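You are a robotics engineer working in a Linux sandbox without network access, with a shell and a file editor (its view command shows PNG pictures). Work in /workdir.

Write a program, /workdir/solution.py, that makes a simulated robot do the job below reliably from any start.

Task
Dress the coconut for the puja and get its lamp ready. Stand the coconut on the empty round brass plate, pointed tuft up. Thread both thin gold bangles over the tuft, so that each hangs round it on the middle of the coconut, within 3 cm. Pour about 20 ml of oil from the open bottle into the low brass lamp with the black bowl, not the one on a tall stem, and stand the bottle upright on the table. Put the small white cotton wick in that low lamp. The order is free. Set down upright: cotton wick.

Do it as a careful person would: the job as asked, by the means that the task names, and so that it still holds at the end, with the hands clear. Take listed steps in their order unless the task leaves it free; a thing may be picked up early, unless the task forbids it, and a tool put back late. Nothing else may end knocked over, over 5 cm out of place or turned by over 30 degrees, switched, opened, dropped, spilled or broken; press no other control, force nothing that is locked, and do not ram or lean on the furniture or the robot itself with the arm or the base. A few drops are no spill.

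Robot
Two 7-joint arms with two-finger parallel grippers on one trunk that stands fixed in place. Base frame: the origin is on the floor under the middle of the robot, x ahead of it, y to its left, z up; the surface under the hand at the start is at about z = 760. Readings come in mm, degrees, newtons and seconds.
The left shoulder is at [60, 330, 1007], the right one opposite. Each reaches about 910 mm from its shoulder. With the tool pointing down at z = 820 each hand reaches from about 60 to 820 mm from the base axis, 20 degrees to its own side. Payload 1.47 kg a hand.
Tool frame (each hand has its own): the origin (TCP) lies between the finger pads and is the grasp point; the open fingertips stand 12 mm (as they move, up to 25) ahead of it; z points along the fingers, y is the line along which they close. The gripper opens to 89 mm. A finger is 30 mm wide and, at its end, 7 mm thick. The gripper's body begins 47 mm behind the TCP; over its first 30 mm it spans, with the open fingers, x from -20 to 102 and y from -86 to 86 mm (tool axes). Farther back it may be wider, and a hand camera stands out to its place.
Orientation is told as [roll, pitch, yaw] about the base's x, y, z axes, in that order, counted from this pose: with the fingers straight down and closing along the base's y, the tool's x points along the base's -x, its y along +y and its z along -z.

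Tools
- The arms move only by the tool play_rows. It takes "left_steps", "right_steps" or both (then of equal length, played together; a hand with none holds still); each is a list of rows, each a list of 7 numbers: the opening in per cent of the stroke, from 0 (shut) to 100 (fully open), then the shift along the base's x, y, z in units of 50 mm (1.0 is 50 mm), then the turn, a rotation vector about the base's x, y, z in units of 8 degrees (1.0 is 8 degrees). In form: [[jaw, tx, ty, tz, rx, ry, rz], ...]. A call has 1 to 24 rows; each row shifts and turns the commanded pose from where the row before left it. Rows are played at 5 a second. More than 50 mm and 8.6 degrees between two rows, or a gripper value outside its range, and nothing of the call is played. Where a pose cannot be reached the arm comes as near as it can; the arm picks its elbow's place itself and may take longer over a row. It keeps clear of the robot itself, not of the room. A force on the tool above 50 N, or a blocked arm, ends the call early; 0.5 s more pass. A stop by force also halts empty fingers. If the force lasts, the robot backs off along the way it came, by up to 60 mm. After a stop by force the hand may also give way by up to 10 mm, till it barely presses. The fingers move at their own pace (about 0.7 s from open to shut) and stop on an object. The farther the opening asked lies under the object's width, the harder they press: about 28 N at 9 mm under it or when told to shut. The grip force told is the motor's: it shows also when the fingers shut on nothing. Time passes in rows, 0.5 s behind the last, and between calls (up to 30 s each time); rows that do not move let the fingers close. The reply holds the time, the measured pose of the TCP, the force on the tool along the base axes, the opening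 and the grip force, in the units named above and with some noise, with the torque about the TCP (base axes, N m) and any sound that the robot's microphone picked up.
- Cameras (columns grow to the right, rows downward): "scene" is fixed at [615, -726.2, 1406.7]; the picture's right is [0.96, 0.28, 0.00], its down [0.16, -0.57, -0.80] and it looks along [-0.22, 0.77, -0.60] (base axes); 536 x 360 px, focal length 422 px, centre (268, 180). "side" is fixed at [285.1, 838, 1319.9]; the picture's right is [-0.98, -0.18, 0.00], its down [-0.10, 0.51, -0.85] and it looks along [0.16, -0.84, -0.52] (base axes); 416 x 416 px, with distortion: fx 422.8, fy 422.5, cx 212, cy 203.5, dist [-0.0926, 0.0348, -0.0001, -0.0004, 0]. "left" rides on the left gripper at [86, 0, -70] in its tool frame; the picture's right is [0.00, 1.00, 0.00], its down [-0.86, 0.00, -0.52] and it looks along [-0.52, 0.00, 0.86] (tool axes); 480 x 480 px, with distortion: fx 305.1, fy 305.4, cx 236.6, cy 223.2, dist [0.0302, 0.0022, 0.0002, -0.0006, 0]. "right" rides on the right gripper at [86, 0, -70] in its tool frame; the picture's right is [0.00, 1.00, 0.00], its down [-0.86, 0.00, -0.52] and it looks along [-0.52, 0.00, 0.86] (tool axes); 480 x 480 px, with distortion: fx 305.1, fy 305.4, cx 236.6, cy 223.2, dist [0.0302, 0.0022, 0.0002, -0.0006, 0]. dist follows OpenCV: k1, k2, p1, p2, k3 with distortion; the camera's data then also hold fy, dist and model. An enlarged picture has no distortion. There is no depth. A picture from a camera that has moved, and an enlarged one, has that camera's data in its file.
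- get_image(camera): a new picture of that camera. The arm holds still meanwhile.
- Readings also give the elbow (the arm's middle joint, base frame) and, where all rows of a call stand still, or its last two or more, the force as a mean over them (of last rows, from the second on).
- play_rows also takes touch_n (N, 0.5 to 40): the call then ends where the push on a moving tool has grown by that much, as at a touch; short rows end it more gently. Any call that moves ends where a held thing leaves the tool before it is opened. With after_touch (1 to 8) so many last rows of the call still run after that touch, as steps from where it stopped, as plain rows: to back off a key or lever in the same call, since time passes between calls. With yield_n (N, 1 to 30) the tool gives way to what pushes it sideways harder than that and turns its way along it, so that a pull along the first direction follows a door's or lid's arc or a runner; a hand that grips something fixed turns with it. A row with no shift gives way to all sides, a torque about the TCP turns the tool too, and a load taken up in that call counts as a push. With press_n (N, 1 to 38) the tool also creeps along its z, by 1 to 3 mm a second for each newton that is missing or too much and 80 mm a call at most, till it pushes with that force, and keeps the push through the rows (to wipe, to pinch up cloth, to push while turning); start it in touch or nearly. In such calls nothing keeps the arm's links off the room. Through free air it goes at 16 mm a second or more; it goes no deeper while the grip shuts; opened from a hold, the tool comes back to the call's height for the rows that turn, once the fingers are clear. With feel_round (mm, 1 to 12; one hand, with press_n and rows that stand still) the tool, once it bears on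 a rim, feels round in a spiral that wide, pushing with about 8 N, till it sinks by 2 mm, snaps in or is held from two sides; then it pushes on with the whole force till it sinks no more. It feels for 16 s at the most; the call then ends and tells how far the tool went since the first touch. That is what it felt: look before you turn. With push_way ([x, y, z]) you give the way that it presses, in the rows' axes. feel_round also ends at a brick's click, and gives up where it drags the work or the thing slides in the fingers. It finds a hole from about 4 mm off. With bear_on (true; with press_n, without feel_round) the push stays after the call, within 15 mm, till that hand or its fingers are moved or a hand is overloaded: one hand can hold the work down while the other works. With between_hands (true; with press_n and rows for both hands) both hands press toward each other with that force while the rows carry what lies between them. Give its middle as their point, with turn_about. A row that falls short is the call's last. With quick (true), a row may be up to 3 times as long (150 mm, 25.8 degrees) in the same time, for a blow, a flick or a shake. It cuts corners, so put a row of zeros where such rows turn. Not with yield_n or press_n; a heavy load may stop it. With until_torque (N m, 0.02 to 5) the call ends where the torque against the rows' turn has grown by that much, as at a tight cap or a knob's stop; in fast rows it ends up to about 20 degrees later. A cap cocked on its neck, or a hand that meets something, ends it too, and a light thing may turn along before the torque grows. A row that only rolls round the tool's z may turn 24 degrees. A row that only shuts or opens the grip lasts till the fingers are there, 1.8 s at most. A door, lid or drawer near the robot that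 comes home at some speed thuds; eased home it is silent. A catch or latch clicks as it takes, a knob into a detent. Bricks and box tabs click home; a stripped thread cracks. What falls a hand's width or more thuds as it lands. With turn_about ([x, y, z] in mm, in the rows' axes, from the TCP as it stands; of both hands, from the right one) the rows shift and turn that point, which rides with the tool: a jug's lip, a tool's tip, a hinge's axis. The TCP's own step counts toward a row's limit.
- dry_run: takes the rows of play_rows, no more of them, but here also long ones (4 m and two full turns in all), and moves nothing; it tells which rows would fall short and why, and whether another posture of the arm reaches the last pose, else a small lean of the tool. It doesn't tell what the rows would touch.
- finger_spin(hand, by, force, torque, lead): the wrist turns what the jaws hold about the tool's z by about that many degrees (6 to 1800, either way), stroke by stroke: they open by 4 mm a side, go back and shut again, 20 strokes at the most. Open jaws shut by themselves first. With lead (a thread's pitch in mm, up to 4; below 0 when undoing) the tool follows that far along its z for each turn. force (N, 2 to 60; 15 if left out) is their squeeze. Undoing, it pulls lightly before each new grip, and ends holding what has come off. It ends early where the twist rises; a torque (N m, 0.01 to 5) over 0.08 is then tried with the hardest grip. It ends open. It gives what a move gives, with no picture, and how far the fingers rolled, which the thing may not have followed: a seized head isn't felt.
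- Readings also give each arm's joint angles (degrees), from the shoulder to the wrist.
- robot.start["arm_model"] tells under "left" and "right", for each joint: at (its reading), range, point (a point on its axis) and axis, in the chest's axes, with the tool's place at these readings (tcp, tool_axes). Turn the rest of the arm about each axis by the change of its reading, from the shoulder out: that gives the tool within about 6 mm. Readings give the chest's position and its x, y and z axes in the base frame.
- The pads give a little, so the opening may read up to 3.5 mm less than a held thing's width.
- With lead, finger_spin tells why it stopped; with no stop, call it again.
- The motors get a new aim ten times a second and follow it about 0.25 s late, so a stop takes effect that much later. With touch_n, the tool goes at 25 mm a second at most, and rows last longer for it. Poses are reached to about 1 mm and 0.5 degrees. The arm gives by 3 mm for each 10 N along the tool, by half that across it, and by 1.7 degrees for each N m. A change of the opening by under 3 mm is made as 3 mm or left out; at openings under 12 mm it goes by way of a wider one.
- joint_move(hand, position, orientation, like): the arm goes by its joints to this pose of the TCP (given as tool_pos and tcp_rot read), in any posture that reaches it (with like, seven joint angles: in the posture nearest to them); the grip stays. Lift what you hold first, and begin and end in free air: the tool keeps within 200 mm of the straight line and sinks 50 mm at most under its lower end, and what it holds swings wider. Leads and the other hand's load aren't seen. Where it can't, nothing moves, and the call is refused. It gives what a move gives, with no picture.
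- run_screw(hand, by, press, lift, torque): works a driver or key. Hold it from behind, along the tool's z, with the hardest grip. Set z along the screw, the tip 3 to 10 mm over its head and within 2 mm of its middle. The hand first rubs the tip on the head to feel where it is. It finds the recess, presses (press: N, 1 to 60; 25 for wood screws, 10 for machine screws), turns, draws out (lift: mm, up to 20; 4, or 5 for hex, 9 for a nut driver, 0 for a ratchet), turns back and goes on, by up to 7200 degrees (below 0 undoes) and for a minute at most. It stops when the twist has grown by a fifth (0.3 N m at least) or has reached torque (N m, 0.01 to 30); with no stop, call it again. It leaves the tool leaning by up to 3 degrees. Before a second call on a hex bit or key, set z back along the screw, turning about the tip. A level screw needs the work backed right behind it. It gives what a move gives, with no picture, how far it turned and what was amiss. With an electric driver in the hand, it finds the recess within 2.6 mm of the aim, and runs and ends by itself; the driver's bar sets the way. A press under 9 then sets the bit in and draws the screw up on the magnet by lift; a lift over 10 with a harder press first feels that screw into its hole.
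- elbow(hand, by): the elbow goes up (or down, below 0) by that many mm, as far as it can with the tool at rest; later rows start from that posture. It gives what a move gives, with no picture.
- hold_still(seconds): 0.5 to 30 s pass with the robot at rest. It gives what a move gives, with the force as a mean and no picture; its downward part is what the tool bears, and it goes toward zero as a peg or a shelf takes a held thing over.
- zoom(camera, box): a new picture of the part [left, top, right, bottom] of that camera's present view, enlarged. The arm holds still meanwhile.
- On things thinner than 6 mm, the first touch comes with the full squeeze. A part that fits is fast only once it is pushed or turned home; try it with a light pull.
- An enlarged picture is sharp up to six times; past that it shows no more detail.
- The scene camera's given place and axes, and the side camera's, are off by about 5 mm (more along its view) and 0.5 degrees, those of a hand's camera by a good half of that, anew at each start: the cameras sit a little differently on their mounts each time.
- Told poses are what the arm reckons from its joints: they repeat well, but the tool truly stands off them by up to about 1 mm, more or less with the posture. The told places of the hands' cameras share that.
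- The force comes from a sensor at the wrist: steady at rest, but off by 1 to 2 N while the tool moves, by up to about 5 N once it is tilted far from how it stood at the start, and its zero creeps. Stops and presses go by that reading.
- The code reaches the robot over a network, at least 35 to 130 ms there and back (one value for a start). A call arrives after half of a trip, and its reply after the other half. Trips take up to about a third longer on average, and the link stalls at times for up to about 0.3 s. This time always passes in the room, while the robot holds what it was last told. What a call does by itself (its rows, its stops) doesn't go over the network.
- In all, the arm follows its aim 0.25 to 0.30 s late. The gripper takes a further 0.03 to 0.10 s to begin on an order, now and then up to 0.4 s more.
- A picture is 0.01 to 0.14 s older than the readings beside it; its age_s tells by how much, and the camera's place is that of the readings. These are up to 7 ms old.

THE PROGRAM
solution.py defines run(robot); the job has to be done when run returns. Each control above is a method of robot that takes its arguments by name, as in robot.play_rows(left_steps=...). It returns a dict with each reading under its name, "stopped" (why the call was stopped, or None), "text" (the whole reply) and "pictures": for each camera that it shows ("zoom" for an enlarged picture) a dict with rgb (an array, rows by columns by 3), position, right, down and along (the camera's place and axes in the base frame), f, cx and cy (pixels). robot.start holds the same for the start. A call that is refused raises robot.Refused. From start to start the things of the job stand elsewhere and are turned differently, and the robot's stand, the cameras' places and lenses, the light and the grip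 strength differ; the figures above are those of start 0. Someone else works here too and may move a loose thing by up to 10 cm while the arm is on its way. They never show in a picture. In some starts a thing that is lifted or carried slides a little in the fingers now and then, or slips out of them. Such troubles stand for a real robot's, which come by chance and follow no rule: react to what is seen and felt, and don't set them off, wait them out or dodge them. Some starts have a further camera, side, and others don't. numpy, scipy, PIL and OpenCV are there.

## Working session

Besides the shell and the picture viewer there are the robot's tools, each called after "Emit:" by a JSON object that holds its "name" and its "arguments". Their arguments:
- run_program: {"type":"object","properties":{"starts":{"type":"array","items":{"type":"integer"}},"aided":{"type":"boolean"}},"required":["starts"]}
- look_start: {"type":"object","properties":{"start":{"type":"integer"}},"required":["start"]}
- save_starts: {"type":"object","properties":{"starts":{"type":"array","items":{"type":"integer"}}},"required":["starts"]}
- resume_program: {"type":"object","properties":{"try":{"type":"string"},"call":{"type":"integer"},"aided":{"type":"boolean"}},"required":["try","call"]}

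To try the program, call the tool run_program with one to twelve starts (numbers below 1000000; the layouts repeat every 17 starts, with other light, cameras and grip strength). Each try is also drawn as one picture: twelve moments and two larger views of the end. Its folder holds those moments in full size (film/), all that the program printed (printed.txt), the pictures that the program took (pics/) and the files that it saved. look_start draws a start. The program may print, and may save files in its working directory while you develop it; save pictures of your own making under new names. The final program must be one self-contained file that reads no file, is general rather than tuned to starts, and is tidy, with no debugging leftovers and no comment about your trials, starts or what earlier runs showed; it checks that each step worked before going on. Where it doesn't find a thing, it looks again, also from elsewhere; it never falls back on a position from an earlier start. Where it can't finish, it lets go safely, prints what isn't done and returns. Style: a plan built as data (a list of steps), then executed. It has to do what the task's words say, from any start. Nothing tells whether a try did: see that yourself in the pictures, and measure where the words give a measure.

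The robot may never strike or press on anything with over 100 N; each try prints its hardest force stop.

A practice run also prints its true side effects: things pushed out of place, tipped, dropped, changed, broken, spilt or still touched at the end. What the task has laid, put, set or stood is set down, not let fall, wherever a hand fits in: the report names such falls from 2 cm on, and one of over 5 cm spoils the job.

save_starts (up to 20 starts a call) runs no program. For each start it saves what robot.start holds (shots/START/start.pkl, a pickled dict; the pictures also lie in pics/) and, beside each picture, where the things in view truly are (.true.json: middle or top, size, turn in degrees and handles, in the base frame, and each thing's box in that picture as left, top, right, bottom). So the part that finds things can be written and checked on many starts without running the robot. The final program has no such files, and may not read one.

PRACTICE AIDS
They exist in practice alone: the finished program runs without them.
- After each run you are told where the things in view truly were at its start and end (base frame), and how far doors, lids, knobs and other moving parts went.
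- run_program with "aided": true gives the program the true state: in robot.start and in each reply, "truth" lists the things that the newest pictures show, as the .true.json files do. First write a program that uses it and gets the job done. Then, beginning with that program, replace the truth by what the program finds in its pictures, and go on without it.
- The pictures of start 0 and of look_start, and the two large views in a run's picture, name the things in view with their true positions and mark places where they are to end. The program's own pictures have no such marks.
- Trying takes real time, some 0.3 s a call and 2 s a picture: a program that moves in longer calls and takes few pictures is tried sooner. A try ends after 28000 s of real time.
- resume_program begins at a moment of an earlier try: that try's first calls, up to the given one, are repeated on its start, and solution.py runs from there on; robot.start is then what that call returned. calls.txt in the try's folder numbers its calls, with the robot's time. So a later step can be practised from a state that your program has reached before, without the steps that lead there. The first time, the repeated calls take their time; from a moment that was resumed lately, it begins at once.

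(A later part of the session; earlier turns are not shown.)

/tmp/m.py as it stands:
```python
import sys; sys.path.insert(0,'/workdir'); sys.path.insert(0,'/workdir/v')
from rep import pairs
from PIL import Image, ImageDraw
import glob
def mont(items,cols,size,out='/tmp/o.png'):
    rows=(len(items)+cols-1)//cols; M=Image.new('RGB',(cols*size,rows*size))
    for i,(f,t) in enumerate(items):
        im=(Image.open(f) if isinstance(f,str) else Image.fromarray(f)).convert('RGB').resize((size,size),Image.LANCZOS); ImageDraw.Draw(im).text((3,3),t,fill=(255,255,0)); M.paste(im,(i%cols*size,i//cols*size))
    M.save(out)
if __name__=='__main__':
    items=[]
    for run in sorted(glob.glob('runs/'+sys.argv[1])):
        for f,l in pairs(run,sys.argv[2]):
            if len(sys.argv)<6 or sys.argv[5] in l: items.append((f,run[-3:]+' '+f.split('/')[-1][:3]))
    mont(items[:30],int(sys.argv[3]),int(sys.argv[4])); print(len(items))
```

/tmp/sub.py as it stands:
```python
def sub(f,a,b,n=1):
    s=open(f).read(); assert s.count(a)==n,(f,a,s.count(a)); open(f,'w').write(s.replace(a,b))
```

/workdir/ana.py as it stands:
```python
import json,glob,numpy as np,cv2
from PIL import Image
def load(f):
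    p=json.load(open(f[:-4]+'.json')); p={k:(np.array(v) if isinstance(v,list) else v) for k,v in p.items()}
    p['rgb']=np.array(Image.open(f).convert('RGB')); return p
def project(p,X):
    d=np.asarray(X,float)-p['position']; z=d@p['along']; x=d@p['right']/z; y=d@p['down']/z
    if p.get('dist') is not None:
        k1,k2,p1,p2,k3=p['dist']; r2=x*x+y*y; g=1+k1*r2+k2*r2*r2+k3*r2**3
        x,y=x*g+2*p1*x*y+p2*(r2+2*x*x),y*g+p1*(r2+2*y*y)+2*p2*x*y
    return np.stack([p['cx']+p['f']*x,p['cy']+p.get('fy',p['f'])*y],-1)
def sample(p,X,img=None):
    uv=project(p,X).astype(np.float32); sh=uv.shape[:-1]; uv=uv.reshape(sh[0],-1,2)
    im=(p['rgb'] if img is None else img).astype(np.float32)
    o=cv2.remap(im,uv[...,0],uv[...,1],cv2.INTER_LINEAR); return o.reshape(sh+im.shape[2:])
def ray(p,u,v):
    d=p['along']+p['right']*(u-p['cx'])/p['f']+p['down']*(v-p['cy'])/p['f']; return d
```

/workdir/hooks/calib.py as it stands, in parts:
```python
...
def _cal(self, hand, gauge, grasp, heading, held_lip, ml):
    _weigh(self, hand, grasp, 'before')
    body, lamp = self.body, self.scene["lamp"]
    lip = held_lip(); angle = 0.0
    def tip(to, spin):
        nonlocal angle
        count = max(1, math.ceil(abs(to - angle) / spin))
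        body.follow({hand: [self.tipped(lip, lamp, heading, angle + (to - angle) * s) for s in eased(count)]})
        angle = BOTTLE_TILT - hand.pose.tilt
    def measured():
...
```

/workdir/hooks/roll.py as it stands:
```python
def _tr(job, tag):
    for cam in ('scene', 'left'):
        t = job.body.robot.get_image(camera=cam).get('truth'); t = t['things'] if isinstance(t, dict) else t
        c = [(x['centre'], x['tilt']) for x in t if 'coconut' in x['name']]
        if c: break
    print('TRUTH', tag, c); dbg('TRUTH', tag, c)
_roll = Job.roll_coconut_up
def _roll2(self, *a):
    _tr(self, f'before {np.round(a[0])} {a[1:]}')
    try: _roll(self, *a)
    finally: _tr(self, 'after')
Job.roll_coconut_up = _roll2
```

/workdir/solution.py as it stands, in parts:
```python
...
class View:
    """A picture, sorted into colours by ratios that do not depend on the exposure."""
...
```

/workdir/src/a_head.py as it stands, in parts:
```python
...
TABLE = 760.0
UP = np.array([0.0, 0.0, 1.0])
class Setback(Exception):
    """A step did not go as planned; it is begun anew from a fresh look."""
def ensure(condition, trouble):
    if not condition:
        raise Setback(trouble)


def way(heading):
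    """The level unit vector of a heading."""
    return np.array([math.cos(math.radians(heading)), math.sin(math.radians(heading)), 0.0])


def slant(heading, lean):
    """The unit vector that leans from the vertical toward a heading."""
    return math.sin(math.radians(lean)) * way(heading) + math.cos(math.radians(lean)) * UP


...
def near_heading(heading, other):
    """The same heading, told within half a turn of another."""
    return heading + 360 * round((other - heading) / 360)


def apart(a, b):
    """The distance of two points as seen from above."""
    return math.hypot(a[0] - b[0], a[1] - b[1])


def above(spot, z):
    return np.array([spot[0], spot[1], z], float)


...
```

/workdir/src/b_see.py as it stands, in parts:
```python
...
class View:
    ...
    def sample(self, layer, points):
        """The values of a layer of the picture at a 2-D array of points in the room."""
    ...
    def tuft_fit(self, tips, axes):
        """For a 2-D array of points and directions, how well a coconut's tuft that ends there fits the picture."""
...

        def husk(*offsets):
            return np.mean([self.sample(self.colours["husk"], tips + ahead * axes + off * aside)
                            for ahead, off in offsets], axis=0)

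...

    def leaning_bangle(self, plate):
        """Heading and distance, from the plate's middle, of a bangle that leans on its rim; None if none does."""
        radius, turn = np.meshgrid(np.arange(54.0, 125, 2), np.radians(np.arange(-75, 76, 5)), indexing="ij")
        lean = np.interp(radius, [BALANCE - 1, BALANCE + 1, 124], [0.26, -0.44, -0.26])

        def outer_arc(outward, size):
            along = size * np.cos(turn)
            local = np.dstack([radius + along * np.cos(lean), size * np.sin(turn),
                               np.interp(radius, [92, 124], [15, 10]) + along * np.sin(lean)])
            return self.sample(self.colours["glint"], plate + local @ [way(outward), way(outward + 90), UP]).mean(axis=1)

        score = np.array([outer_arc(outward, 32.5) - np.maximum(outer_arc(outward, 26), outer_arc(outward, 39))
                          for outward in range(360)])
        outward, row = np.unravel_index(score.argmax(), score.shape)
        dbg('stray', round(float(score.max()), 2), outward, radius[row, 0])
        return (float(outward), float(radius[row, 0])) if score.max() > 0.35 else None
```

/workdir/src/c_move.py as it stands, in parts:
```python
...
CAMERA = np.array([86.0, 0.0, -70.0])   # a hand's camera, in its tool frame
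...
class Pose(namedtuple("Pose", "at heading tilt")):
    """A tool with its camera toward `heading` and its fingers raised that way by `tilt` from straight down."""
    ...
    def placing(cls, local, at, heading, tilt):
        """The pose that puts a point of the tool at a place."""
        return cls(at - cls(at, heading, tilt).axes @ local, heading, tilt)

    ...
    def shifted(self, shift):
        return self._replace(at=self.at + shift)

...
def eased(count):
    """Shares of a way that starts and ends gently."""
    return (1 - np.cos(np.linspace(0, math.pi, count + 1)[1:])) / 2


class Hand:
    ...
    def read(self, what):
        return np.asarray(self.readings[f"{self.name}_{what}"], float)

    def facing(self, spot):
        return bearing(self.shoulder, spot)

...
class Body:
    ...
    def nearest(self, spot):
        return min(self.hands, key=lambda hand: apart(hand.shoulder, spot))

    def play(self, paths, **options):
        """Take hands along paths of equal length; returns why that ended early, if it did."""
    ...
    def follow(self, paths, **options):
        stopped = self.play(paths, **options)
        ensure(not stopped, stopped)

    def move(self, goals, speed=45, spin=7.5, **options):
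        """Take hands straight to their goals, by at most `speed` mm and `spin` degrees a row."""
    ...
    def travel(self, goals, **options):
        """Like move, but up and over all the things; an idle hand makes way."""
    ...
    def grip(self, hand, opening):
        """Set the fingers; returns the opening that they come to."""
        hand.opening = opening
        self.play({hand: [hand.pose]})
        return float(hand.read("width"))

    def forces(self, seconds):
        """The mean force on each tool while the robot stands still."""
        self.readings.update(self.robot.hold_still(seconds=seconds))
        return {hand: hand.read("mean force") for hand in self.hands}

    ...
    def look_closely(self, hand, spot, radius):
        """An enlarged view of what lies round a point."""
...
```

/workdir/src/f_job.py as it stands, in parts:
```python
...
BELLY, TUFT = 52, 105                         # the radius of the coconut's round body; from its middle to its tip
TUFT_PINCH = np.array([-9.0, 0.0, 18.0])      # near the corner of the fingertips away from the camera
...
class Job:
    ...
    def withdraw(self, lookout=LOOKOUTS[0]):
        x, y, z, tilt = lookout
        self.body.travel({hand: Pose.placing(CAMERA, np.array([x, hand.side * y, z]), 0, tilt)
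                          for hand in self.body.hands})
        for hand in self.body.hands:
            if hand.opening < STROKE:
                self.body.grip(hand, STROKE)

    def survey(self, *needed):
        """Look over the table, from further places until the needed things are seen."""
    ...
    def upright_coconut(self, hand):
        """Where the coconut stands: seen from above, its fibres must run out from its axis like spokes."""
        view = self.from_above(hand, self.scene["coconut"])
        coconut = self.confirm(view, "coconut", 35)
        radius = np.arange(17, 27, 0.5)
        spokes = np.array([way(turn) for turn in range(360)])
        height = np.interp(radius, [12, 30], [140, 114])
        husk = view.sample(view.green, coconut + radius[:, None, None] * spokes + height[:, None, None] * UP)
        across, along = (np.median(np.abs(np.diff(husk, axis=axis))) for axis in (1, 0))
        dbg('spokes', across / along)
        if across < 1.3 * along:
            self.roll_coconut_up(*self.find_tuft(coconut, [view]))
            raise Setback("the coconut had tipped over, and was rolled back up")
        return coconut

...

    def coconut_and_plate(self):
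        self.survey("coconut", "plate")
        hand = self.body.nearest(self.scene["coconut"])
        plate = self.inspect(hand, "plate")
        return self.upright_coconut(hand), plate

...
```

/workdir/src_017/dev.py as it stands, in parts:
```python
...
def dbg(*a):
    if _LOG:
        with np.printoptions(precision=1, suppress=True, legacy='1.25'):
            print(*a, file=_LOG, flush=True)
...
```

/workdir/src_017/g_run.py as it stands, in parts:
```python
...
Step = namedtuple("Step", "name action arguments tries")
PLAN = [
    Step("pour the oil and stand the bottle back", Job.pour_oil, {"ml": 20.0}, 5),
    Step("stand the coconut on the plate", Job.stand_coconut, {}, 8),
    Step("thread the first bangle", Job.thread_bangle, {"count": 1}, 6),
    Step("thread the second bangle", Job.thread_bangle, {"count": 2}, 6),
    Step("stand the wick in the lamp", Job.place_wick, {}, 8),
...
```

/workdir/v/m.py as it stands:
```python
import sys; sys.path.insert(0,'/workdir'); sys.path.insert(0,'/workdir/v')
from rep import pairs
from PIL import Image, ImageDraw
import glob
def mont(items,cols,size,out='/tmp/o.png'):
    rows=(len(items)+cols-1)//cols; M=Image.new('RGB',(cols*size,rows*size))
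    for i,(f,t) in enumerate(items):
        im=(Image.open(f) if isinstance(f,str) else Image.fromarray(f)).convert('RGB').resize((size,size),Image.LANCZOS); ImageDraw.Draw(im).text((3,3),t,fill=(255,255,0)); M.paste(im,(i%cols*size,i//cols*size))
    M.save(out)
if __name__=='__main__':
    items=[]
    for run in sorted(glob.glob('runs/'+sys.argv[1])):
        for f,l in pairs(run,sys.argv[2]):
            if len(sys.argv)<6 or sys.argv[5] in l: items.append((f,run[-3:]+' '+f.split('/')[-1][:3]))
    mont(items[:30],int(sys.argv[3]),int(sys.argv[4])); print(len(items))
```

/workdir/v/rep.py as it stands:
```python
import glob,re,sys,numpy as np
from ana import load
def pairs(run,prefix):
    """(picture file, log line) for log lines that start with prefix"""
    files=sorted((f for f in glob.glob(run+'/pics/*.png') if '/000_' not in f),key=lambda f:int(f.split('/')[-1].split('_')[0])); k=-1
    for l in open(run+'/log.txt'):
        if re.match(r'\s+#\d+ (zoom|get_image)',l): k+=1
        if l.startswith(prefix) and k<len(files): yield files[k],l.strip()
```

Emit:
{"name": "resume_program", "arguments": {"try": "020_start62", "call": 19, "aided": true}}

```text
start 62: the program ran to its end; ended at 196 s after 101 calls; force stops 0; side effects: coconut tipped; picture: runs/025_start62/film.png
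truly, at the start (base frame, mm): coconut middle [581.0, 327.0, 838.0], turned 166.0 degrees; brass flower plate middle [595.0, 30.0, 769.0], turned -90.0 degrees; gold bangle middle [447.0, 241.0, 762.0], turned 25.0 degrees; gold bangle middle [456.0, -187.0, 762.0], turned -52.0 degrees; lamp oil bottle middle [622.0, -279.0, 834.0], turned 44.0 degrees; low brass lamp middle [562.0, -141.0, 781.0], turned -173.0 degrees; puja table top [820.0, 50.0, 760.0], turned -90.0 degrees; cotton wick middle [646.0, 421.0, 774.0], turned -119.0 degrees; kubera lamp top [563.0, -147.0, 782.0], turned -173.0 degrees
truly, at the end (base frame, mm): coconut middle [597.0, 496.0, 804.0], turned 161.0 degrees; brass flower plate middle [595.0, 30.0, 769.0], turned -90.0 degrees; gold bangle middle [447.0, 241.0, 762.0], turned 25.0 degrees; gold bangle middle [456.0, -187.0, 762.0], turned -52.0 degrees; lamp oil bottle middle [622.0, -279.0, 834.0], turned 44.0 degrees; low brass lamp middle [562.0, -141.0, 781.0], turned -173.0 degrees; puja table top [820.0, 50.0, 760.0], turned -90.0 degrees; cotton wick middle [646.0, 421.0, 774.0], turned -119.0 degrees; kubera lamp top [563.0, -147.0, 782.0], turned -173.0 degrees; cash box lid middle [796.0, 605.0, 840.0], turned to -0.0 degrees (shut 0.0, open 105.0); cash box middle [795.0, 605.0, 790.0], turned -90.0 degrees; rose petal middle [749.0, 397.0, 766.0], turned 66.0 degrees; rose petal middle [771.0, 419.0, 766.0], turned -108.0 degrees; rose petal middle [797.0, 437.0, 765.0], turned -50.0 degrees; rose petal middle [791.0, 408.0, 769.0], turned 118.0 degrees; rose petal middle [797.0, 421.0, 767.0], turned 14.0 degrees
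truly, parts that move: rubber key tag turns from 0 (shut) to 100 (open) degrees: -0 at the start, -0 to -0 on the way, -0 at the end; large split ring turns from 0 (shut) to 110 (open) degrees: -0 at the start, -0 to -0 on the way, -0 at the end; medallion turns from 0 (shut) to 100 (open) degrees: 0 at the start, 0 to 0 on the way, 0 at the end; cash box lock turns from 0 (shut) to 90 (open) degrees: 0 at the start, 0 to 0 on the way, 0 at the end; cash box lid turns from 0 (shut) to 105 (open) degrees: -0 at the start, -0 to -0 on the way, -0 at the end
TRUTH before [578. 355. 906.] (260, 24) [([586.0, 401.0, 838.0], 27)]
TRUTH after [([586.0, 401.0, 838.0], 27)]
up: the coconut had tipped over, and was rolled back up
TRUTH before [577. 356. 906.] (258, 24) [([586.0, 401.0, 838.0], 27)]
TRUTH after [([586.0, 401.0, 838.0], 27)]
up: the coconut had tipped over, and was rolled back up
TRUTH before [555. 365. 895.] (226, 28) [([586.0, 401.0, 838.0], 27)]
TRUTH after [([605.0, 497.0, 804.0], 110)]
up: the coconut had tipped over, and was rolled back up
TRUTH before [634. 572. 788.] (68, 104) [([605.0, 497.0, 804.0], 110)]
TRUTH after [([597.0, 496.0, 804.0], 110)]
up: stopped in row 7 (left hand): the held thing left the tool; the commanded pose is now the measured one
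Not done: up
```

Emit:
{"name": "resume_program", "arguments": {"try": "017_start103", "call": 131, "aided": true}}

```text
start 103: the program ran to its end; ended at 205 s after 33 calls; force stops 0; side effects: none; picture: runs/026_start103/film.png
truly, at the start (base frame, mm): coconut middle [580.0, 383.0, 838.0], turned 89.0 degrees; brass flower plate middle [545.0, 30.0, 769.0], turned -90.0 degrees; gold bangle middle [473.0, 240.0, 762.0], turned -89.0 degrees; gold bangle middle [487.0, -137.0, 762.0], turned 12.0 degrees; lamp oil bottle middle [481.0, -489.0, 834.0], turned 22.0 degrees; low brass lamp middle [647.0, -263.0, 781.0], turned 90.0 degrees; puja table top [770.0, 50.0, 760.0], turned -90.0 degrees; cotton wick middle [569.0, 515.0, 774.0], turned -169.0 degrees; kubera lamp top [641.0, -263.0, 782.0], turned 90.0 degrees; cash box lock middle [702.0, 605.0, 826.0], turned to 0.0 degrees (shut 0.0, open 90.0)
truly, at the end (base frame, mm): coconut middle [535.0, 413.0, 838.0], turned 46.0 degrees; brass flower plate middle [545.0, 30.0, 769.0], turned -90.0 degrees; gold bangle middle [473.0, 240.0, 762.0], turned -89.0 degrees; gold bangle middle [487.0, -137.0, 762.0], turned 12.0 degrees; lamp oil bottle middle [482.0, -491.0, 834.0], turned 22.0 degrees; low brass lamp middle [647.0, -263.0, 781.0], turned 90.0 degrees; puja table top [770.0, 50.0, 760.0], turned -90.0 degrees; cotton wick middle [569.0, 515.0, 774.0], turned -169.0 degrees; kubera lamp top [641.0, -263.0, 782.0], turned 90.0 degrees; rose petal middle [699.0, 397.0, 766.0], turned 66.0 degrees; rose petal middle [721.0, 419.0, 766.0], turned -108.0 degrees; rose petal middle [723.0, 385.0, 766.0], turned -100.0 degrees; cash box lock middle [702.0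, 605.0, 826.0], turned to 0.0 degrees (shut 0.0, open 90.0); rose petal middle [727.0, 360.0, 766.0], turned 96.0 degrees; rose petal middle [741.0, 409.0, 769.0], turned 118.0 degrees; steel petal plate middle [745.0, 395.0, 769.0], turned -90.0 degrees
truly, parts that move: cash box lock turns from 0 (shut) to 90 (open) degrees: 0 at the start, 0 to 0 on the way, 0 at the end; rubber key tag turns from 0 (shut) to 100 (open) degrees: -0 at the start, -0 to -0 on the way, -0 at the end; large split ring turns from 0 (shut) to 110 (open) degrees: -0 at the start, -0 to -0 on the way, -0 at the end; medallion turns from 0 (shut) to 100 (open) degrees: 0 at the start, 0 to 0 on the way, 0 at the end; cash box lid turns from 0 (shut) to 105 (open) degrees: -0 at the start, -0 to -0 on the way, -0 at the end
TRUTH before [480. 621. 784.] (106, 106) [([501.0, 545.0, 804.0], 110)]
TRUTH after [([535.0, 413.0, 838.0], 0)]
up: the coconut had tipped over, and was rolled back up
All steps are done.
```

```bash
cd /workdir && grep -E '^(tuft|pinch|rolled|confirm coco)' runs/025_start62/log.txt runs/026_start103/log.txt | cut -c1-150; tail -8 runs/025_start62/log.txt | cut -c1-220; python3 - <<'E'
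import sys; sys.path.insert(0,'v')
from m import mont
from rep import pairs
from ana import load
import glob, numpy as np
import solution as S
f=[f for f,l in pairs('runs/025_start62','spokes')][0]
fs=sorted(glob.glob('runs/025_start62/pics/*.png')); i=fs.index(f)
it=[]
sel=[fs[i],fs[i+1],fs[i+3]]
print(fs[i:i+5])
for x in sel: it.append((x,x[-14:]))
for x in sel: it.append(((S.View(load(x)).colours['husk']*255).astype('uint8'),''))
mont(it,3,440)
E
```

```text
runs/025_start62/log.txt:confirm coconut [588. 396. 760.] [Sighting(score=0.8045724630355835, at=array([585.5, 396.5, 760. ]))]
runs/025_start62/log.txt:tuft 1.66 3 [578.2 355.2 906.1] 260 24
runs/025_start62/log.txt:pinch 14.4 0.0
runs/025_start62/log.txt:rolled 14.4 0.0 [-0.1 -0.1  0.7]
runs/025_start62/log.txt:confirm coconut [586.5 394.5 760. ] [Sighting(score=0.8188049793243408, at=array([585.5, 396.5, 760. ]))]
runs/025_start62/log.txt:tuft 1.53 3 [576.8 355.5 906.1] 258 24
runs/025_start62/log.txt:pinch 14.7 0.1
runs/025_start62/log.txt:rolled 14.7 0.3 [-0.4 -0.1  0.5]
runs/025_start62/log.txt:confirm coconut [588.  394.5 760. ] [Sighting(score=0.820771336555481, at=array([586. , 396.5, 760. ]))]
runs/025_start62/log.txt:tuft 1.65 0 [555.3 364.8 895. ] 226 28
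runs/025_start62/log.txt:pinch 14.7 0.1
runs/025_start62/log.txt:rolled 14.7 0.0 [-0.3  0.   0.8]
runs/025_start62/log.txt:confirm coconut [595.5 477.  760. ] [Sighting(score=0.7615610957145691, at=array([597.5, 482.5, 760. ]))]
runs/025_start62/log.txt:tuft 1.98 2 [633.8 572.5 787.8] 68 104
runs/025_start62/log.txt:pinch 17.3 6.2
runs/026_start103/log.txt:confirm coconut [507. 519. 760.] [Sighting(score=0.7490901350975037, at=array([506. , 528.5, 760. ]))]
runs/026_start103/log.txt:tuft 1.88 2 [479.5 620.9 784.4] 106 106
runs/026_start103/log.txt:pinch 19.9 22.6
runs/026_start103/log.txt:rolled 16.8 8.6 [-0.1 -0.5 12.5]
runs/026_start103/log.txt:confirm coconut [538.5 418.5 760. ] [Sighting(score=0.8865610957145691, at=array([535.5, 416. , 760. ]))]
    #97 t191.8 1 l [632.4, 570.4, 809.1] F [0.3, 2.2, 2.2] w 17.3 J [-156, -93, 79, 83, 94, 100, 10]
pinch 17.3 6.2
    #98 t192.7 1 l [632.4, 570.3, 809.1] F [0.3, 2.3, 2.5] w 17.3 J [-156, -93, 79, 83, 94, 100, 10]
    #99 t194.4 24 l [631.3, 566.4, 816.7] F [-0.5, 0.0, 0.8] w 14.4 J [-156, -92, 79, 83, 94, 101, 10] STOP stopped in row 7 (left hand): the held thing left the tool; the commanded pose is now the measured one
    #100 t195.9 1 l [631.1, 566.6, 816.7] F [-0.4, 0.0, 0.8] w 60.5 J [-156, -92, 79, 83, 94, 101, 10]
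     #101 get_image scene
TRUTH after [([597.0, 496.0, 804.0], 110)]
SETBACK up stopped in row 7 (left hand): the held thing left the tool; the commanded pose is now the measured one
['runs/025_start62/pics/036_zoom.png', 'runs/025_start62/pics/039_left.png', 'runs/025_start62/pics/040_right.png', 'runs/025_start62/pics/042_left.png', 'runs/025_start62/pics/043_right.png']
```

View /tmp/o.png

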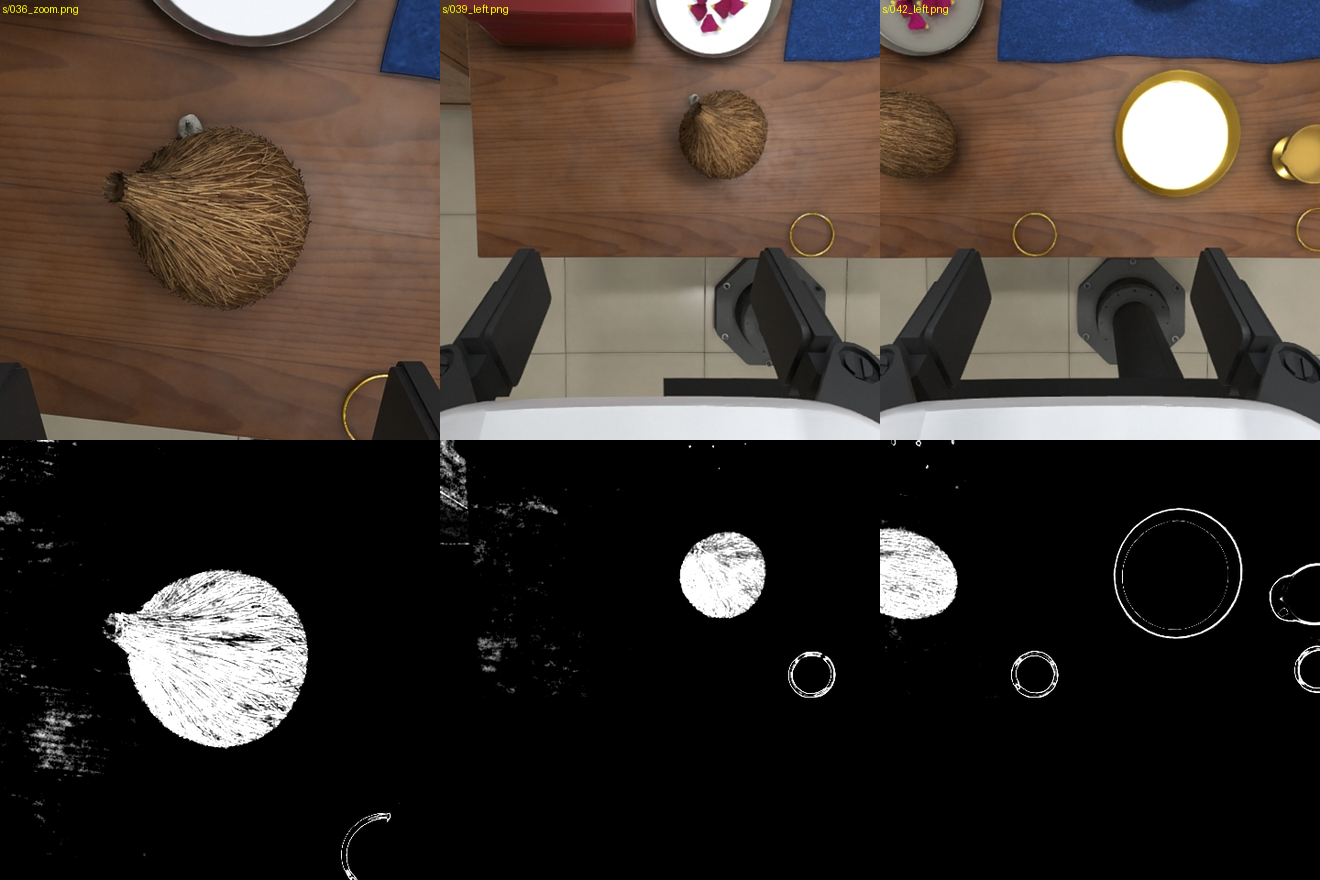

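```bash
cd /workdir && python3 - <<'E'
import sys; sys.path.insert(0,'v')
from sub import sub
old=open('src/b_see.py').read()
a=old.index("        def husk(*offsets):"); b=old.index("    def leaning_bangle")
sub('src/b_see.py', old[a:b], '''        def husk(off, *aheads):
            return np.mean([self.sample(self.colours["husk"], tips + ahead * axes + off * aside) for ahead in aheads], 0)

        return husk(0, -3, -7, -12, -18) - np.max([husk(0, 4, 8), husk(-14, -4, -10), husk(14, -4, -10)], 0)

''')
old=open('src/f_job.py').read()
a=old.index("            self.roll_coconut_up(*self.find_tuft"); b=old.index("    def coconut_and_plate")
sub('src/f_job.py', old[a:b], '''            self.roll_coconut_up(hand, coconut + BELLY * UP, view)
            raise Setback("the coconut had tipped over, and was rolled back up")
        return coconut

    def find_tuft(self, hand, middle, from_above):
        """The heading toward which the coconut leans, by how much, and how far its tuft ends from its middle."""
        views = [from_above]
        for heading in hand.facing(middle) + np.array([-60, 60]):
            self.body.travel({hand: Pose.placing(CAMERA, middle - 180 * way(heading) + 290 * UP, heading, 52)})
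            views.append(self.body.look_closely(hand, middle + 20 * UP, 135))
        lengths, headings, leans = range(94, 113, 2), range(0, 360, 2), range(10, 123, 2)
        axes = np.array([[slant(heading, lean) for lean in leans] for heading in headings])
        score = np.array([sum(view.tuft_fit(middle + length * axes, axes) for view in views) for length in lengths])
        best = np.unravel_index(score.argmax(), score.shape)
        dbg('tuft', round(float(score.max()), 2), lengths[best[0]], headings[best[1]], leans[best[2]])
        ensure(score.max() > 0.6, "the coconut is not upright, and its tuft is not to be seen")
        return headings[best[1]], leans[best[2]], lengths[best[0]]

    def roll_coconut_up(self, hand, middle, from_above):
        """Pinch the end of the tuft and lead it along the arc on which the coconut rolls back onto its foot."""
        body = self.body
        heading, lean, length = self.find_tuft(hand, middle, from_above)
        turn = np.clip(near_heading(heading - hand.facing(middle), 0), -150, 150)

        def pinching(share):
            pinch = (middle - BELLY * math.radians(share * lean) * way(heading)
                     + (length + share * (TUFT - length) - 15) * slant(heading, (1 - share) * lean))
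            return Pose.placing(TUFT_PINCH, above(pinch, max(pinch[2], TABLE + 9)), hand.facing(middle) + turn, 0)

        body.grip(hand, 60)
        body.travel({hand: pinching(0).shifted(40 * UP)})
        body.move({hand: pinching(0)}, speed=8, touch_n=4)
        try:
            ensure(body.grip(hand, 0) > 8, "the fingers did not close on the tuft")
            dbg('pinch', hand.read('width'), hand.read('grasp_force'))
            body.follow({hand: [pinching(share) for share in eased(10 + lean // 3)]})
            dbg('rolled', hand.read('width'), hand.read('grasp_force'), hand.read('wrist_force'))
        finally:
            body.grip(hand, 60)

''')
h=open('hooks/roll.py').read().replace("f'before {np.round(a[0])} {a[1:]}'","'before'")
open('hooks/roll.py','w').write(h)
open('hooks/roll2.py','w').write('''def _tip(job, turn, far):
    c, plate = job.coconut_and_plate()
    body = job.body; hand = body.nearest(c)
    job.survey("coconut")
    def cost(h): return sum(max(0, 100 - apart(c + d * way(h), p)) for d in (70, 150, 210) for k in ("plate", "wick", "bottle", "lamp") for p in job.scene.things[k]) + max(0, 430 - (c + 120 * way(h))[0]) + 3 * max(0, (c + 200 * way(h))[0] - 660)
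    h = min(range(turn, turn + 180, 10), key=cost)
    hh = near_heading(h, hand.facing(c))
    if abs(hh - hand.facing(c)) > 90: hh = near_heading(h + 180, hand.facing(c))
    p = Pose.placing(np.array([0, 0, 18.]), c + 142 * UP, hh, 0)
    body.travel({hand: p}, speed=45); body.grip(hand, 0)
    body.play({hand: [Pose.placing(np.array([0, 0, 18.]), c + 52 * UP + 52 * math.radians(far * s) * way(h) + 90 * slant(h, far * s), hh, 0) for s in eased(20)]})
    body.grip(hand, 60); body.forces(2)
    job.withdraw()
    _tr(job, f'tipped {h} {far}')
PLAN[:] = [s for turn, far in ((0, 30), (120, 85), (240, 40), (60, 85)) for s in (Step('tip', _tip, {'turn': turn, 'far': far}, 1), Step('up', Job.coconut_and_plate, {}, 5))]
''')
E
python3 build.py hooks/roll.py hooks/roll2.py
```

```text
1251 lines
```

Emit:
{"name": "run_program", "arguments": {"starts": [62,44,48,46], "aided": true}}

```text
start 62: the program ran to its end; ended at 432 s after 233 calls; force stops 0; side effects: none; picture: runs/027_start62/film.png
truly, at the start (base frame, mm): coconut middle [581.0, 327.0, 838.0], turned 166.0 degrees; brass flower plate middle [595.0, 30.0, 769.0], turned -90.0 degrees; gold bangle middle [447.0, 241.0, 762.0], turned 25.0 degrees; gold bangle middle [456.0, -187.0, 762.0], turned -52.0 degrees; lamp oil bottle middle [622.0, -279.0, 834.0], turned 44.0 degrees; low brass lamp middle [562.0, -141.0, 781.0], turned -173.0 degrees; puja table top [820.0, 50.0, 760.0], turned -90.0 degrees; cotton wick middle [646.0, 421.0, 774.0], turned -119.0 degrees; kubera lamp top [563.0, -147.0, 782.0], turned -173.0 degrees
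truly, at the end (base frame, mm): coconut middle [595.0, 280.0, 838.0], turned 153.0 degrees; brass flower plate middle [595.0, 30.0, 769.0], turned -90.0 degrees; gold bangle middle [447.0, 241.0, 762.0], turned 25.0 degrees; gold bangle middle [456.0, -187.0, 762.0], turned -52.0 degrees; lamp oil bottle middle [622.0, -279.0, 834.0], turned 44.0 degrees; low brass lamp middle [562.0, -141.0, 781.0], turned -173.0 degrees; puja table top [820.0, 50.0, 760.0], turned -90.0 degrees; cotton wick middle [646.0, 421.0, 774.0], turned -119.0 degrees; kubera lamp top [563.0, -147.0, 782.0], turned -173.0 degrees; rose petal middle [749.0, 397.0, 766.0], turned 66.0 degrees; rose petal middle [777.0, 360.0, 766.0], turned 96.0 degrees; rose petal middle [773.0, 385.0, 766.0], turned -100.0 degrees; rose petal middle [771.0, 419.0, 766.0], turned -108.0 degrees; rose petal middle [804.0, 351.0, 766.0], turned -33.0 degrees; rose petal middle [791.0, 408.0, 769.0], turned 118.0 degrees; rose petal middle [802.0, 386.0, 766.0], turned -172.0 degrees
truly, parts that move: rubber key tag turns from 0 (shut) to 100 (open) degrees: -0 at the start, -0 to -0 on the way, -0 at the end; large split ring turns from 0 (shut) to 110 (open) degrees: -0 at the start, -0 to -0 on the way, -0 at the end; medallion turns from 0 (shut) to 100 (open) degrees: 0 at the start, 0 to 0 on the way, 0 at the end; cash box lock turns from 0 (shut) to 90 (open) degrees: 0 at the start, 0 to 0 on the way, 0 at the end; cash box lid turns from 0 (shut) to 105 (open) degrees: -0 at the start, -0 to -0 on the way, -0 at the end
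TRUTH tipped 120 30 [([510.0, 442.0, 804.0], 102)]
TRUTH before [([510.0, 442.0, 804.0], 102)]
TRUTH after [([512.0, 431.0, 804.0], 102)]
up: the fingers did not close on the tuft
TRUTH before [([512.0, 431.0, 804.0], 102)]
TRUTH after [([578.0, 305.0, 838.0], 1)]
up: the coconut had tipped over, and was rolled back up
TRUTH tipped 120 85 [([460.0, 383.0, 804.0], 102)]
TRUTH before [([460.0, 383.0, 804.0], 102)]
TRUTH after [([562.0, 289.0, 838.0], 0)]
up: the coconut had tipped over, and was rolled back up
TRUTH tipped 240 40 [([539.0, 247.0, 824.0], 60)]
TRUTH before [([539.0, 247.0, 824.0], 60)]
TRUTH after [([584.0, 324.0, 838.0], 0)]
up: the coconut had tipped over, and was rolled back up
TRUTH tipped 120 85 [([515.0, 396.0, 804.0], 102)]
TRUTH before [([515.0, 396.0, 804.0], 102)]
TRUTH after [([595.0, 279.0, 838.0], 0)]
up: the coconut had tipped over, and was rolled back up
All steps are done.

start 44: the program ran to its end; ended at 343 s after 259 calls; force stops 0; side effects: coconut tipped; picture: runs/027_start44/film.png
truly, at the start (base frame, mm): coconut middle [571.0, 185.0, 838.0], turned 4.0 degrees; brass flower plate middle [545.0, -20.0, 769.0], turned -90.0 degrees; gold bangle middle [435.0, 140.0, 762.0], turned 30.0 degrees; gold bangle middle [473.0, -179.0, 762.0], turned 19.0 degrees; lamp oil bottle middle [541.0, -448.0, 834.0], turned -106.0 degrees; low brass lamp middle [561.0, -342.0, 781.0], turned 151.0 degrees; puja table top [770.0, 0.0, 760.0], turned -90.0 degrees; cotton wick middle [499.0, 328.0, 774.0], turned 13.0 degrees; kubera lamp top [558.0, -347.0, 782.0], turned 151.0 degrees; rose petal middle [699.0, 347.0, 766.0], turned 66.0 degrees
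truly, at the end (base frame, mm): coconut middle [609.0, 225.0, 832.0], turned 4.0 degrees; brass flower plate middle [545.0, -20.0, 769.0], turned -90.0 degrees; gold bangle middle [435.0, 140.0, 762.0], turned 30.0 degrees; gold bangle middle [473.0, -179.0, 762.0], turned 19.0 degrees; lamp oil bottle middle [541.0, -448.0, 834.0], turned -106.0 degrees; low brass lamp middle [561.0, -342.0, 781.0], turned 151.0 degrees; puja table top [770.0, 0.0, 760.0], turned -90.0 degrees; cotton wick middle [499.0, 328.0, 774.0], turned 13.0 degrees; kubera lamp top [558.0, -347.0, 782.0], turned 151.0 degrees; rose petal middle [699.0, 347.0, 766.0], turned 66.0 degrees; rose petal middle [723.0, 335.0, 766.0], turned -100.0 degrees; rose petal middle [721.0, 369.0, 766.0], turned -108.0 degrees; rose petal middle [727.0, 310.0, 766.0], turned 96.0 degrees; rose petal middle [741.0, 359.0, 769.0], turned 118.0 degrees; steel petal plate middle [745.0, 345.0, 769.0], turned -90.0 degrees; rose petal middle [752.0, 336.0, 766.0], turned -172.0 degrees
truly, parts that move: rubber key tag turns from 0 (shut) to 100 (open) degrees: -0 at the start, -0 to -0 on the way, -0 at the end; large split ring turns from 0 (shut) to 110 (open) degrees: -0 at the start, -0 to -0 on the way, -0 at the end; medallion turns from 0 (shut) to 100 (open) degrees: 0 at the start, 0 to 0 on the way, 0 at the end; cash box lock turns from 0 (shut) to 90 (open) degrees: 0 at the start, 0 to 0 on the way, 0 at the end; cash box lid turns from 0 (shut) to 105 (open) degrees: -0 at the start, -0 to -0 on the way, -0 at the end
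efore [([609.0, 225.0, 832.0], 40)]
TRUTH after [([609.0, 225.0, 832.0], 40)]
up: a pose is out of reach
TRUTH before [([609.0, 225.0, 832.0], 40)]
TRUTH after [([609.0, 225.0, 832.0], 40)]
up: a pose is out of reach
TRUTH before [([609.0, 225.0, 832.0], 40)]
TRUTH after [([609.0, 225.0, 832.0], 40)]
up: a pose is out of reach
TRUTH before [([609.0, 225.0, 832.0], 40)]
TRUTH after [([609.0, 225.0, 832.0], 40)]
up: a pose is out of reach
TRUTH before [([609.0, 225.0, 832.0], 40)]
TRUTH after [([609.0, 225.0, 832.0], 40)]
tip: a pose is out of reach
TRUTH before [([609.0, 225.0, 832.0], 40)]
TRUTH after [([609.0, 225.0, 832.0], 40)]
up: a pose is out of reach
TRUTH before [([609.0, 225.0, 832.0], 40)]
TRUTH after [([609.0, 225.0, 832.0], 40)]
up: a pose is out of reach
TRUTH before [([609.0, 225.0, 832.0], 40)]
TRUTH after [([609.0, 225.0, 832.0], 40)]
up: a pose is out of reach
TRUTH before [([609.0, 225.0, 832.0], 40)]
TRUTH after [([609.0, 225.0, 832.0], 40)]
up: a pose is out of reach
TRUTH before [([609.0, 225.0, 832.0], 40)]
TRUTH after [([609.0, 225.0, 832.0], 40)]
up: a pose is out of reach
TRUTH before [([609.0, 225.0, 832.0], 40)]
TRUTH after [([609.0, 225.0, 832.0], 40)]
tip: a pose is out of reach
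TRUTH before [([609.0, 225.0, 832.0], 40)]
TRUTH after [([609.0, 225.0, 832.0], 40)]
up: a pose is out of reach
TRUTH before [([609.0, 225.0, 832.0], 40)]
TRUTH after [([609.0, 225.0, 832.0], 40)]
up: a pose is out of reach
TRUTH before [([609.0, 225.0, 832.0], 40)]
TRUTH after [([609.0, 225.0, 832.0], 40)]
up: a pose is out of reach
TRUTH before [([609.0, 225.0, 832.0], 40)]
TRUTH after [([609.0, 225.0, 832.0], 40)]
up: a pose is out of reach
TRUTH before [([609.0, 225.0, 832.0], 40)]
TRUTH after [([609.0, 225.0, 832.0], 40)]
up: a pose is out of reach
TRUTH before [([609.0, 225.0, 832.0], 40)]
TRUTH after [([609.0, 225.0, 832.0], 40)]
tip: a pose is out of reach
TRUTH before [([609.0, 225.0, 832.0], 40)]
TRUTH after [([609.0, 225.0, 832.0], 40)]
up: a pose is out of reach
TRUTH before [([609.0, 225.0, 832.0], 40)]
TRUTH after [([609.0, 225.0, 832.0], 40)]
up: a pose is out of reach
TRUTH before [([609.0, 225.0, 832.0], 40)]
TRUTH after [([609.0, 225.0, 832.0], 40)]
up: a pose is out of reach
TRUTH before [([609.0, 225.0, 832.0], 40)]
TRUTH after [([609.0, 225.0, 832.0], 40)]
up: a pose is out of reach
TRUTH before [([609.0, 225.0, 832.0], 40)]
TRUTH after [([609.0, 225.0, 832.0], 40)]
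up: a pose is out of reach
Not done: up; tip; up; tip; up; tip; up

start 48: the program ran to its end; ended at 355 s after 260 calls; force stops 0; side effects: coconut tipped; picture: runs/027_start48/film.png
truly, at the start (base frame, mm): coconut middle [528.0, 364.0, 838.0], turned 90.0 degrees; brass flower plate middle [487.0, -9.0, 769.0], turned 180.0 degrees; gold bangle middle [346.0, 172.0, 762.0], turned 40.0 degrees; gold bangle middle [404.0, -273.0, 762.0], turned -125.0 degrees; lamp oil bottle middle [509.0, -377.0, 834.0], turned 79.0 degrees; low brass lamp middle [523.0, -246.0, 781.0], turned -83.0 degrees; puja table top [720.0, 0.0, 760.0], turned -90.0 degrees; cotton wick middle [390.0, 291.0, 774.0], turned 8.0 degrees; kubera lamp top [529.0, -245.0, 782.0], turned -83.0 degrees; rose petal middle [649.0, 347.0, 766.0], turned 66.0 degrees; rose petal middle [677.0, 310.0, 766.0], turned 96.0 degrees; rose petal middle [673.0, 335.0, 766.0], turned -100.0 degrees; rose petal middle [671.0, 369.0, 766.0], turned -108.0 degrees; rose petal middle [704.0, 301.0, 766.0], turned -33.0 degrees; rose petal middle [702.0, 336.0, 766.0], turned -172.0 degrees; rose petal middle [710.0, 317.0, 766.0], turned 142.0 degrees
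truly, at the end (base frame, mm): coconut middle [590.0, 413.0, 824.0], turned 102.0 degrees; brass flower plate middle [487.0, -9.0, 769.0], turned 180.0 degrees; gold bangle middle [346.0, 172.0, 762.0], turned 40.0 degrees; gold bangle middle [404.0, -273.0, 762.0], turned -125.0 degrees; lamp oil bottle middle [509.0, -377.0, 834.0], turned 79.0 degrees; low brass lamp middle [523.0, -246.0, 781.0], turned -83.0 degrees; puja table top [720.0, 0.0, 760.0], turned -90.0 degrees; cotton wick middle [390.0, 291.0, 774.0], turned 8.0 degrees; kubera lamp top [529.0, -245.0, 782.0], turned -83.0 degrees; cash box lock middle [652.0, 556.0, 826.0], turned to 0.0 degrees (shut 0.0, open 90.0); cash box lid middle [696.0, 555.0, 840.0], turned to -0.0 degrees (shut 0.0, open 105.0); cash box middle [695.0, 555.0, 790.0], turned -90.0 degrees; rose petal middle [649.0, 347.0, 766.0], turned 66.0 degrees; rose petal middle [671.0, 369.0, 766.0], turned -108.0 degrees; rose petal middle [697.0, 387.0, 765.0], turned -50.0 degrees; rose petal middle [691.0, 359.0, 769.0], turned 118.0 degrees
truly, parts that move: rubber key tag turns from 0 (shut) to 100 (open) degrees: -0 at the start, -0 to -0 on the way, -0 at the end; large split ring turns from 0 (shut) to 110 (open) degrees: -0 at the start, -0 to -0 on the way, -0 at the end; medallion turns from 0 (shut) to 100 (open) degrees: 0 at the start, 0 to 0 on the way, 0 at the end; cash box lock turns from 0 (shut) to 90 (open) degrees: 0 at the start, 0 to 0 on the way, 0 at the end; cash box lid turns from 0 (shut) to 105 (open) degrees: -0 at the start, -0 to -0 on the way, -0 at the end
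efore [([590.0, 413.0, 824.0], 60)]
TRUTH after [([590.0, 413.0, 824.0], 60)]
up: a pose is out of reach
TRUTH before [([590.0, 413.0, 824.0], 60)]
TRUTH after [([590.0, 413.0, 824.0], 60)]
up: a pose is out of reach
TRUTH before [([590.0, 413.0, 824.0], 60)]
TRUTH after [([590.0, 413.0, 824.0], 60)]
up: a pose is out of reach
TRUTH before [([590.0, 413.0, 824.0], 60)]
TRUTH after [([590.0, 413.0, 824.0], 60)]
up: a pose is out of reach
TRUTH before [([590.0, 413.0, 824.0], 60)]
TRUTH after [([590.0, 413.0, 824.0], 60)]
tip: a pose is out of reach
TRUTH before [([590.0, 413.0, 824.0], 60)]
TRUTH after [([590.0, 413.0, 824.0], 60)]
up: a pose is out of reach
TRUTH before [([590.0, 413.0, 824.0], 60)]
TRUTH after [([590.0, 413.0, 824.0], 60)]
up: a pose is out of reach
TRUTH before [([590.0, 413.0, 824.0], 60)]
TRUTH after [([590.0, 413.0, 824.0], 60)]
up: a pose is out of reach
TRUTH before [([590.0, 413.0, 824.0], 60)]
TRUTH after [([590.0, 413.0, 824.0], 60)]
up: a pose is out of reach
TRUTH before [([590.0, 413.0, 824.0], 60)]
TRUTH after [([590.0, 413.0, 824.0], 60)]
up: a pose is out of reach
TRUTH before [([590.0, 413.0, 824.0], 60)]
TRUTH after [([590.0, 413.0, 824.0], 60)]
tip: a pose is out of reach
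TRUTH before [([590.0, 413.0, 824.0], 60)]
TRUTH after [([590.0, 413.0, 824.0], 60)]
up: a pose is out of reach
TRUTH before [([590.0, 413.0, 824.0], 60)]
TRUTH after [([590.0, 413.0, 824.0], 60)]
up: a pose is out of reach
TRUTH before [([590.0, 413.0, 824.0], 60)]
TRUTH after [([590.0, 413.0, 824.0], 60)]
up: a pose is out of reach
TRUTH before [([590.0, 413.0, 824.0], 60)]
TRUTH after [([590.0, 413.0, 824.0], 60)]
up: a pose is out of reach
TRUTH before [([590.0, 413.0, 824.0], 60)]
TRUTH after [([590.0, 413.0, 824.0], 60)]
up: a pose is out of reach
TRUTH before [([590.0, 413.0, 824.0], 60)]
TRUTH after [([590.0, 413.0, 824.0], 60)]
tip: a pose is out of reach
TRUTH before [([590.0, 413.0, 824.0], 60)]
TRUTH after [([590.0, 413.0, 824.0], 60)]
up: a pose is out of reach
TRUTH before [([590.0, 413.0, 824.0], 60)]
TRUTH after [([590.0, 413.0, 824.0], 60)]
up: a pose is out of reach
TRUTH before [([590.0, 413.0, 824.0], 60)]
TRUTH after [([590.0, 413.0, 824.0], 60)]
up: a pose is out of reach
TRUTH before [([590.0, 413.0, 824.0], 60)]
TRUTH after [([590.0, 413.0, 824.0], 60)]
up: a pose is out of reach
TRUTH before [([590.0, 413.0, 824.0], 60)]
TRUTH after [([590.0, 413.0, 824.0], 60)]
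up: a pose is out of reach
Not done: up; tip; up; tip; up; tip; up

start 46: the program ran to its end; ended at 819 s after 516 calls; force stops 0; side effects: coconut tipped; picture: runs/027_start46/film.png
truly, at the start (base frame, mm): coconut middle [492.0, 145.0, 838.0], turned -12.0 degrees; brass flower plate middle [495.0, -20.0, 769.0], turned -90.0 degrees; gold bangle middle [363.0, 244.0, 762.0], turned 9.0 degrees; gold bangle middle [370.0, -262.0, 762.0], turned -7.0 degrees; lamp oil bottle middle [439.0, -348.0, 834.0], turned 136.0 degrees; low brass lamp middle [540.0, -179.0, 781.0], turned 66.0 degrees; puja table top [720.0, 0.0, 760.0], turned -90.0 degrees; cotton wick middle [339.0, 419.0, 774.0], turned -162.0 degrees; kubera lamp top [535.0, -177.0, 782.0], turned 66.0 degrees; oil bottle cap middle [600.0, -420.0, 767.0], turned -90.0 degrees
truly, at the end (base frame, mm): coconut middle [471.0, 108.0, 832.0], turned 26.0 degrees; brass flower plate middle [497.0, -36.0, 769.0], turned -87.0 degrees; gold bangle middle [363.0, 244.0, 762.0], turned 9.0 degrees; gold bangle middle [370.0, -262.0, 762.0], turned -7.0 degrees; lamp oil bottle middle [439.0, -348.0, 834.0], turned 136.0 degrees; low brass lamp middle [540.0, -179.0, 781.0], turned 66.0 degrees; puja table top [720.0, 0.0, 760.0], turned -90.0 degrees; cotton wick middle [339.0, 419.0, 774.0], turned -162.0 degrees; kubera lamp top [535.0, -177.0, 782.0], turned 66.0 degrees; rose petal middle [677.0, 310.0, 766.0], turned 96.0 degrees; rose petal middle [649.0, 347.0, 766.0], turned 66.0 degrees; rose petal middle [673.0, 335.0, 766.0], turned -100.0 degrees; rose petal middle [704.0, 301.0, 766.0], turned -33.0 degrees; rose petal middle [710.0, 317.0, 766.0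], turned 142.0 degrees; rose petal middle [702.0, 336.0, 766.0], turned -172.0 degrees; rose petal middle [671.0, 369.0, 766.0], turned -108.0 degrees
truly, parts that move: rubber key tag turns from 0 (shut) to 100 (open) degrees: -0 at the start, -0 to -0 on the way, -0 at the end; large split ring turns from 0 (shut) to 110 (open) degrees: -0 at the start, -0 to -0 on the way, -0 at the end; medallion turns from 0 (shut) to 100 (open) degrees: 0 at the start, 0 to 0 on the way, 0 at the end
]
up: the fingers did not close on the tuft
TRUTH before [([507.0, 164.0, 832.0], 40)]
TRUTH after [([502.0, 159.0, 832.0], 40)]
up: the fingers did not close on the tuft
TRUTH before [([502.0, 159.0, 832.0], 40)]
TRUTH after [([513.0, 147.0, 833.0], 38)]
tip: the fingers did not close on the tuft
TRUTH before [([503.0, 158.0, 832.0], 40)]
TRUTH after [([499.0, 152.0, 832.0], 40)]
up: the fingers did not close on the tuft
TRUTH before [([499.0, 152.0, 832.0], 40)]
TRUTH after [([492.0, 150.0, 832.0], 40)]
up: the fingers did not close on the tuft
TRUTH before [([492.0, 150.0, 832.0], 40)]
TRUTH after [([491.0, 150.0, 832.0], 40)]
up: the fingers did not close on the tuft
TRUTH before [([490.0, 150.0, 832.0], 40)]
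TRUTH after [([491.0, 150.0, 832.0], 40)]
up: the fingers did not close on the tuft
TRUTH before [([491.0, 150.0, 832.0], 40)]
TRUTH after [([509.0, 138.0, 832.0], 40)]
up: the fingers did not close on the tuft
TRUTH before [([509.0, 138.0, 832.0], 40)]
TRUTH after [([500.0, 133.0, 832.0], 40)]
tip: the fingers did not close on the tuft
TRUTH before [([501.0, 132.0, 832.0], 40)]
TRUTH after [([494.0, 127.0, 832.0], 40)]
up: the fingers did not close on the tuft
TRUTH before [([495.0, 127.0, 832.0], 40)]
TRUTH after [([471.0, 131.0, 832.0], 40)]
up: the fingers did not close on the tuft
TRUTH before [([471.0, 131.0, 832.0], 40)]
TRUTH after [([471.0, 131.0, 832.0], 40)]
up: the fingers did not close on the tuft
TRUTH before [([471.0, 131.0, 832.0], 40)]
TRUTH after [([471.0, 131.0, 832.0], 40)]
up: the fingers did not close on the tuft
TRUTH before [([471.0, 131.0, 832.0], 40)]
TRUTH after [([466.0, 123.0, 832.0], 40)]
up: the fingers did not close on the tuft
TRUTH before [([466.0, 123.0, 832.0], 40)]
TRUTH after [([462.0, 122.0, 832.0], 40)]
tip: the fingers did not close on the tuft
TRUTH before [([462.0, 122.0, 832.0], 40)]
TRUTH after [([468.0, 115.0, 832.0], 40)]
up: the fingers did not close on the tuft
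TRUTH before [([468.0, 115.0, 832.0], 40)]
TRUTH after [([473.0, 108.0, 832.0], 40)]
up: the fingers did not close on the tuft
TRUTH before [([473.0, 108.0, 832.0], 40)]
TRUTH after [([472.0, 108.0, 832.0], 40)]
up: the fingers did not close on the tuft
TRUTH before [([472.0, 108.0, 832.0], 40)]
TRUTH after [([472.0, 108.0, 832.0], 40)]
up: the fingers did not close on the tuft
TRUTH before [([472.0, 108.0, 832.0], 40)]
TRUTH after [([471.0, 108.0, 832.0], 40)]
up: the fingers did not close on the tuft
Not done: up; tip; up; tip; up; tip; up
```

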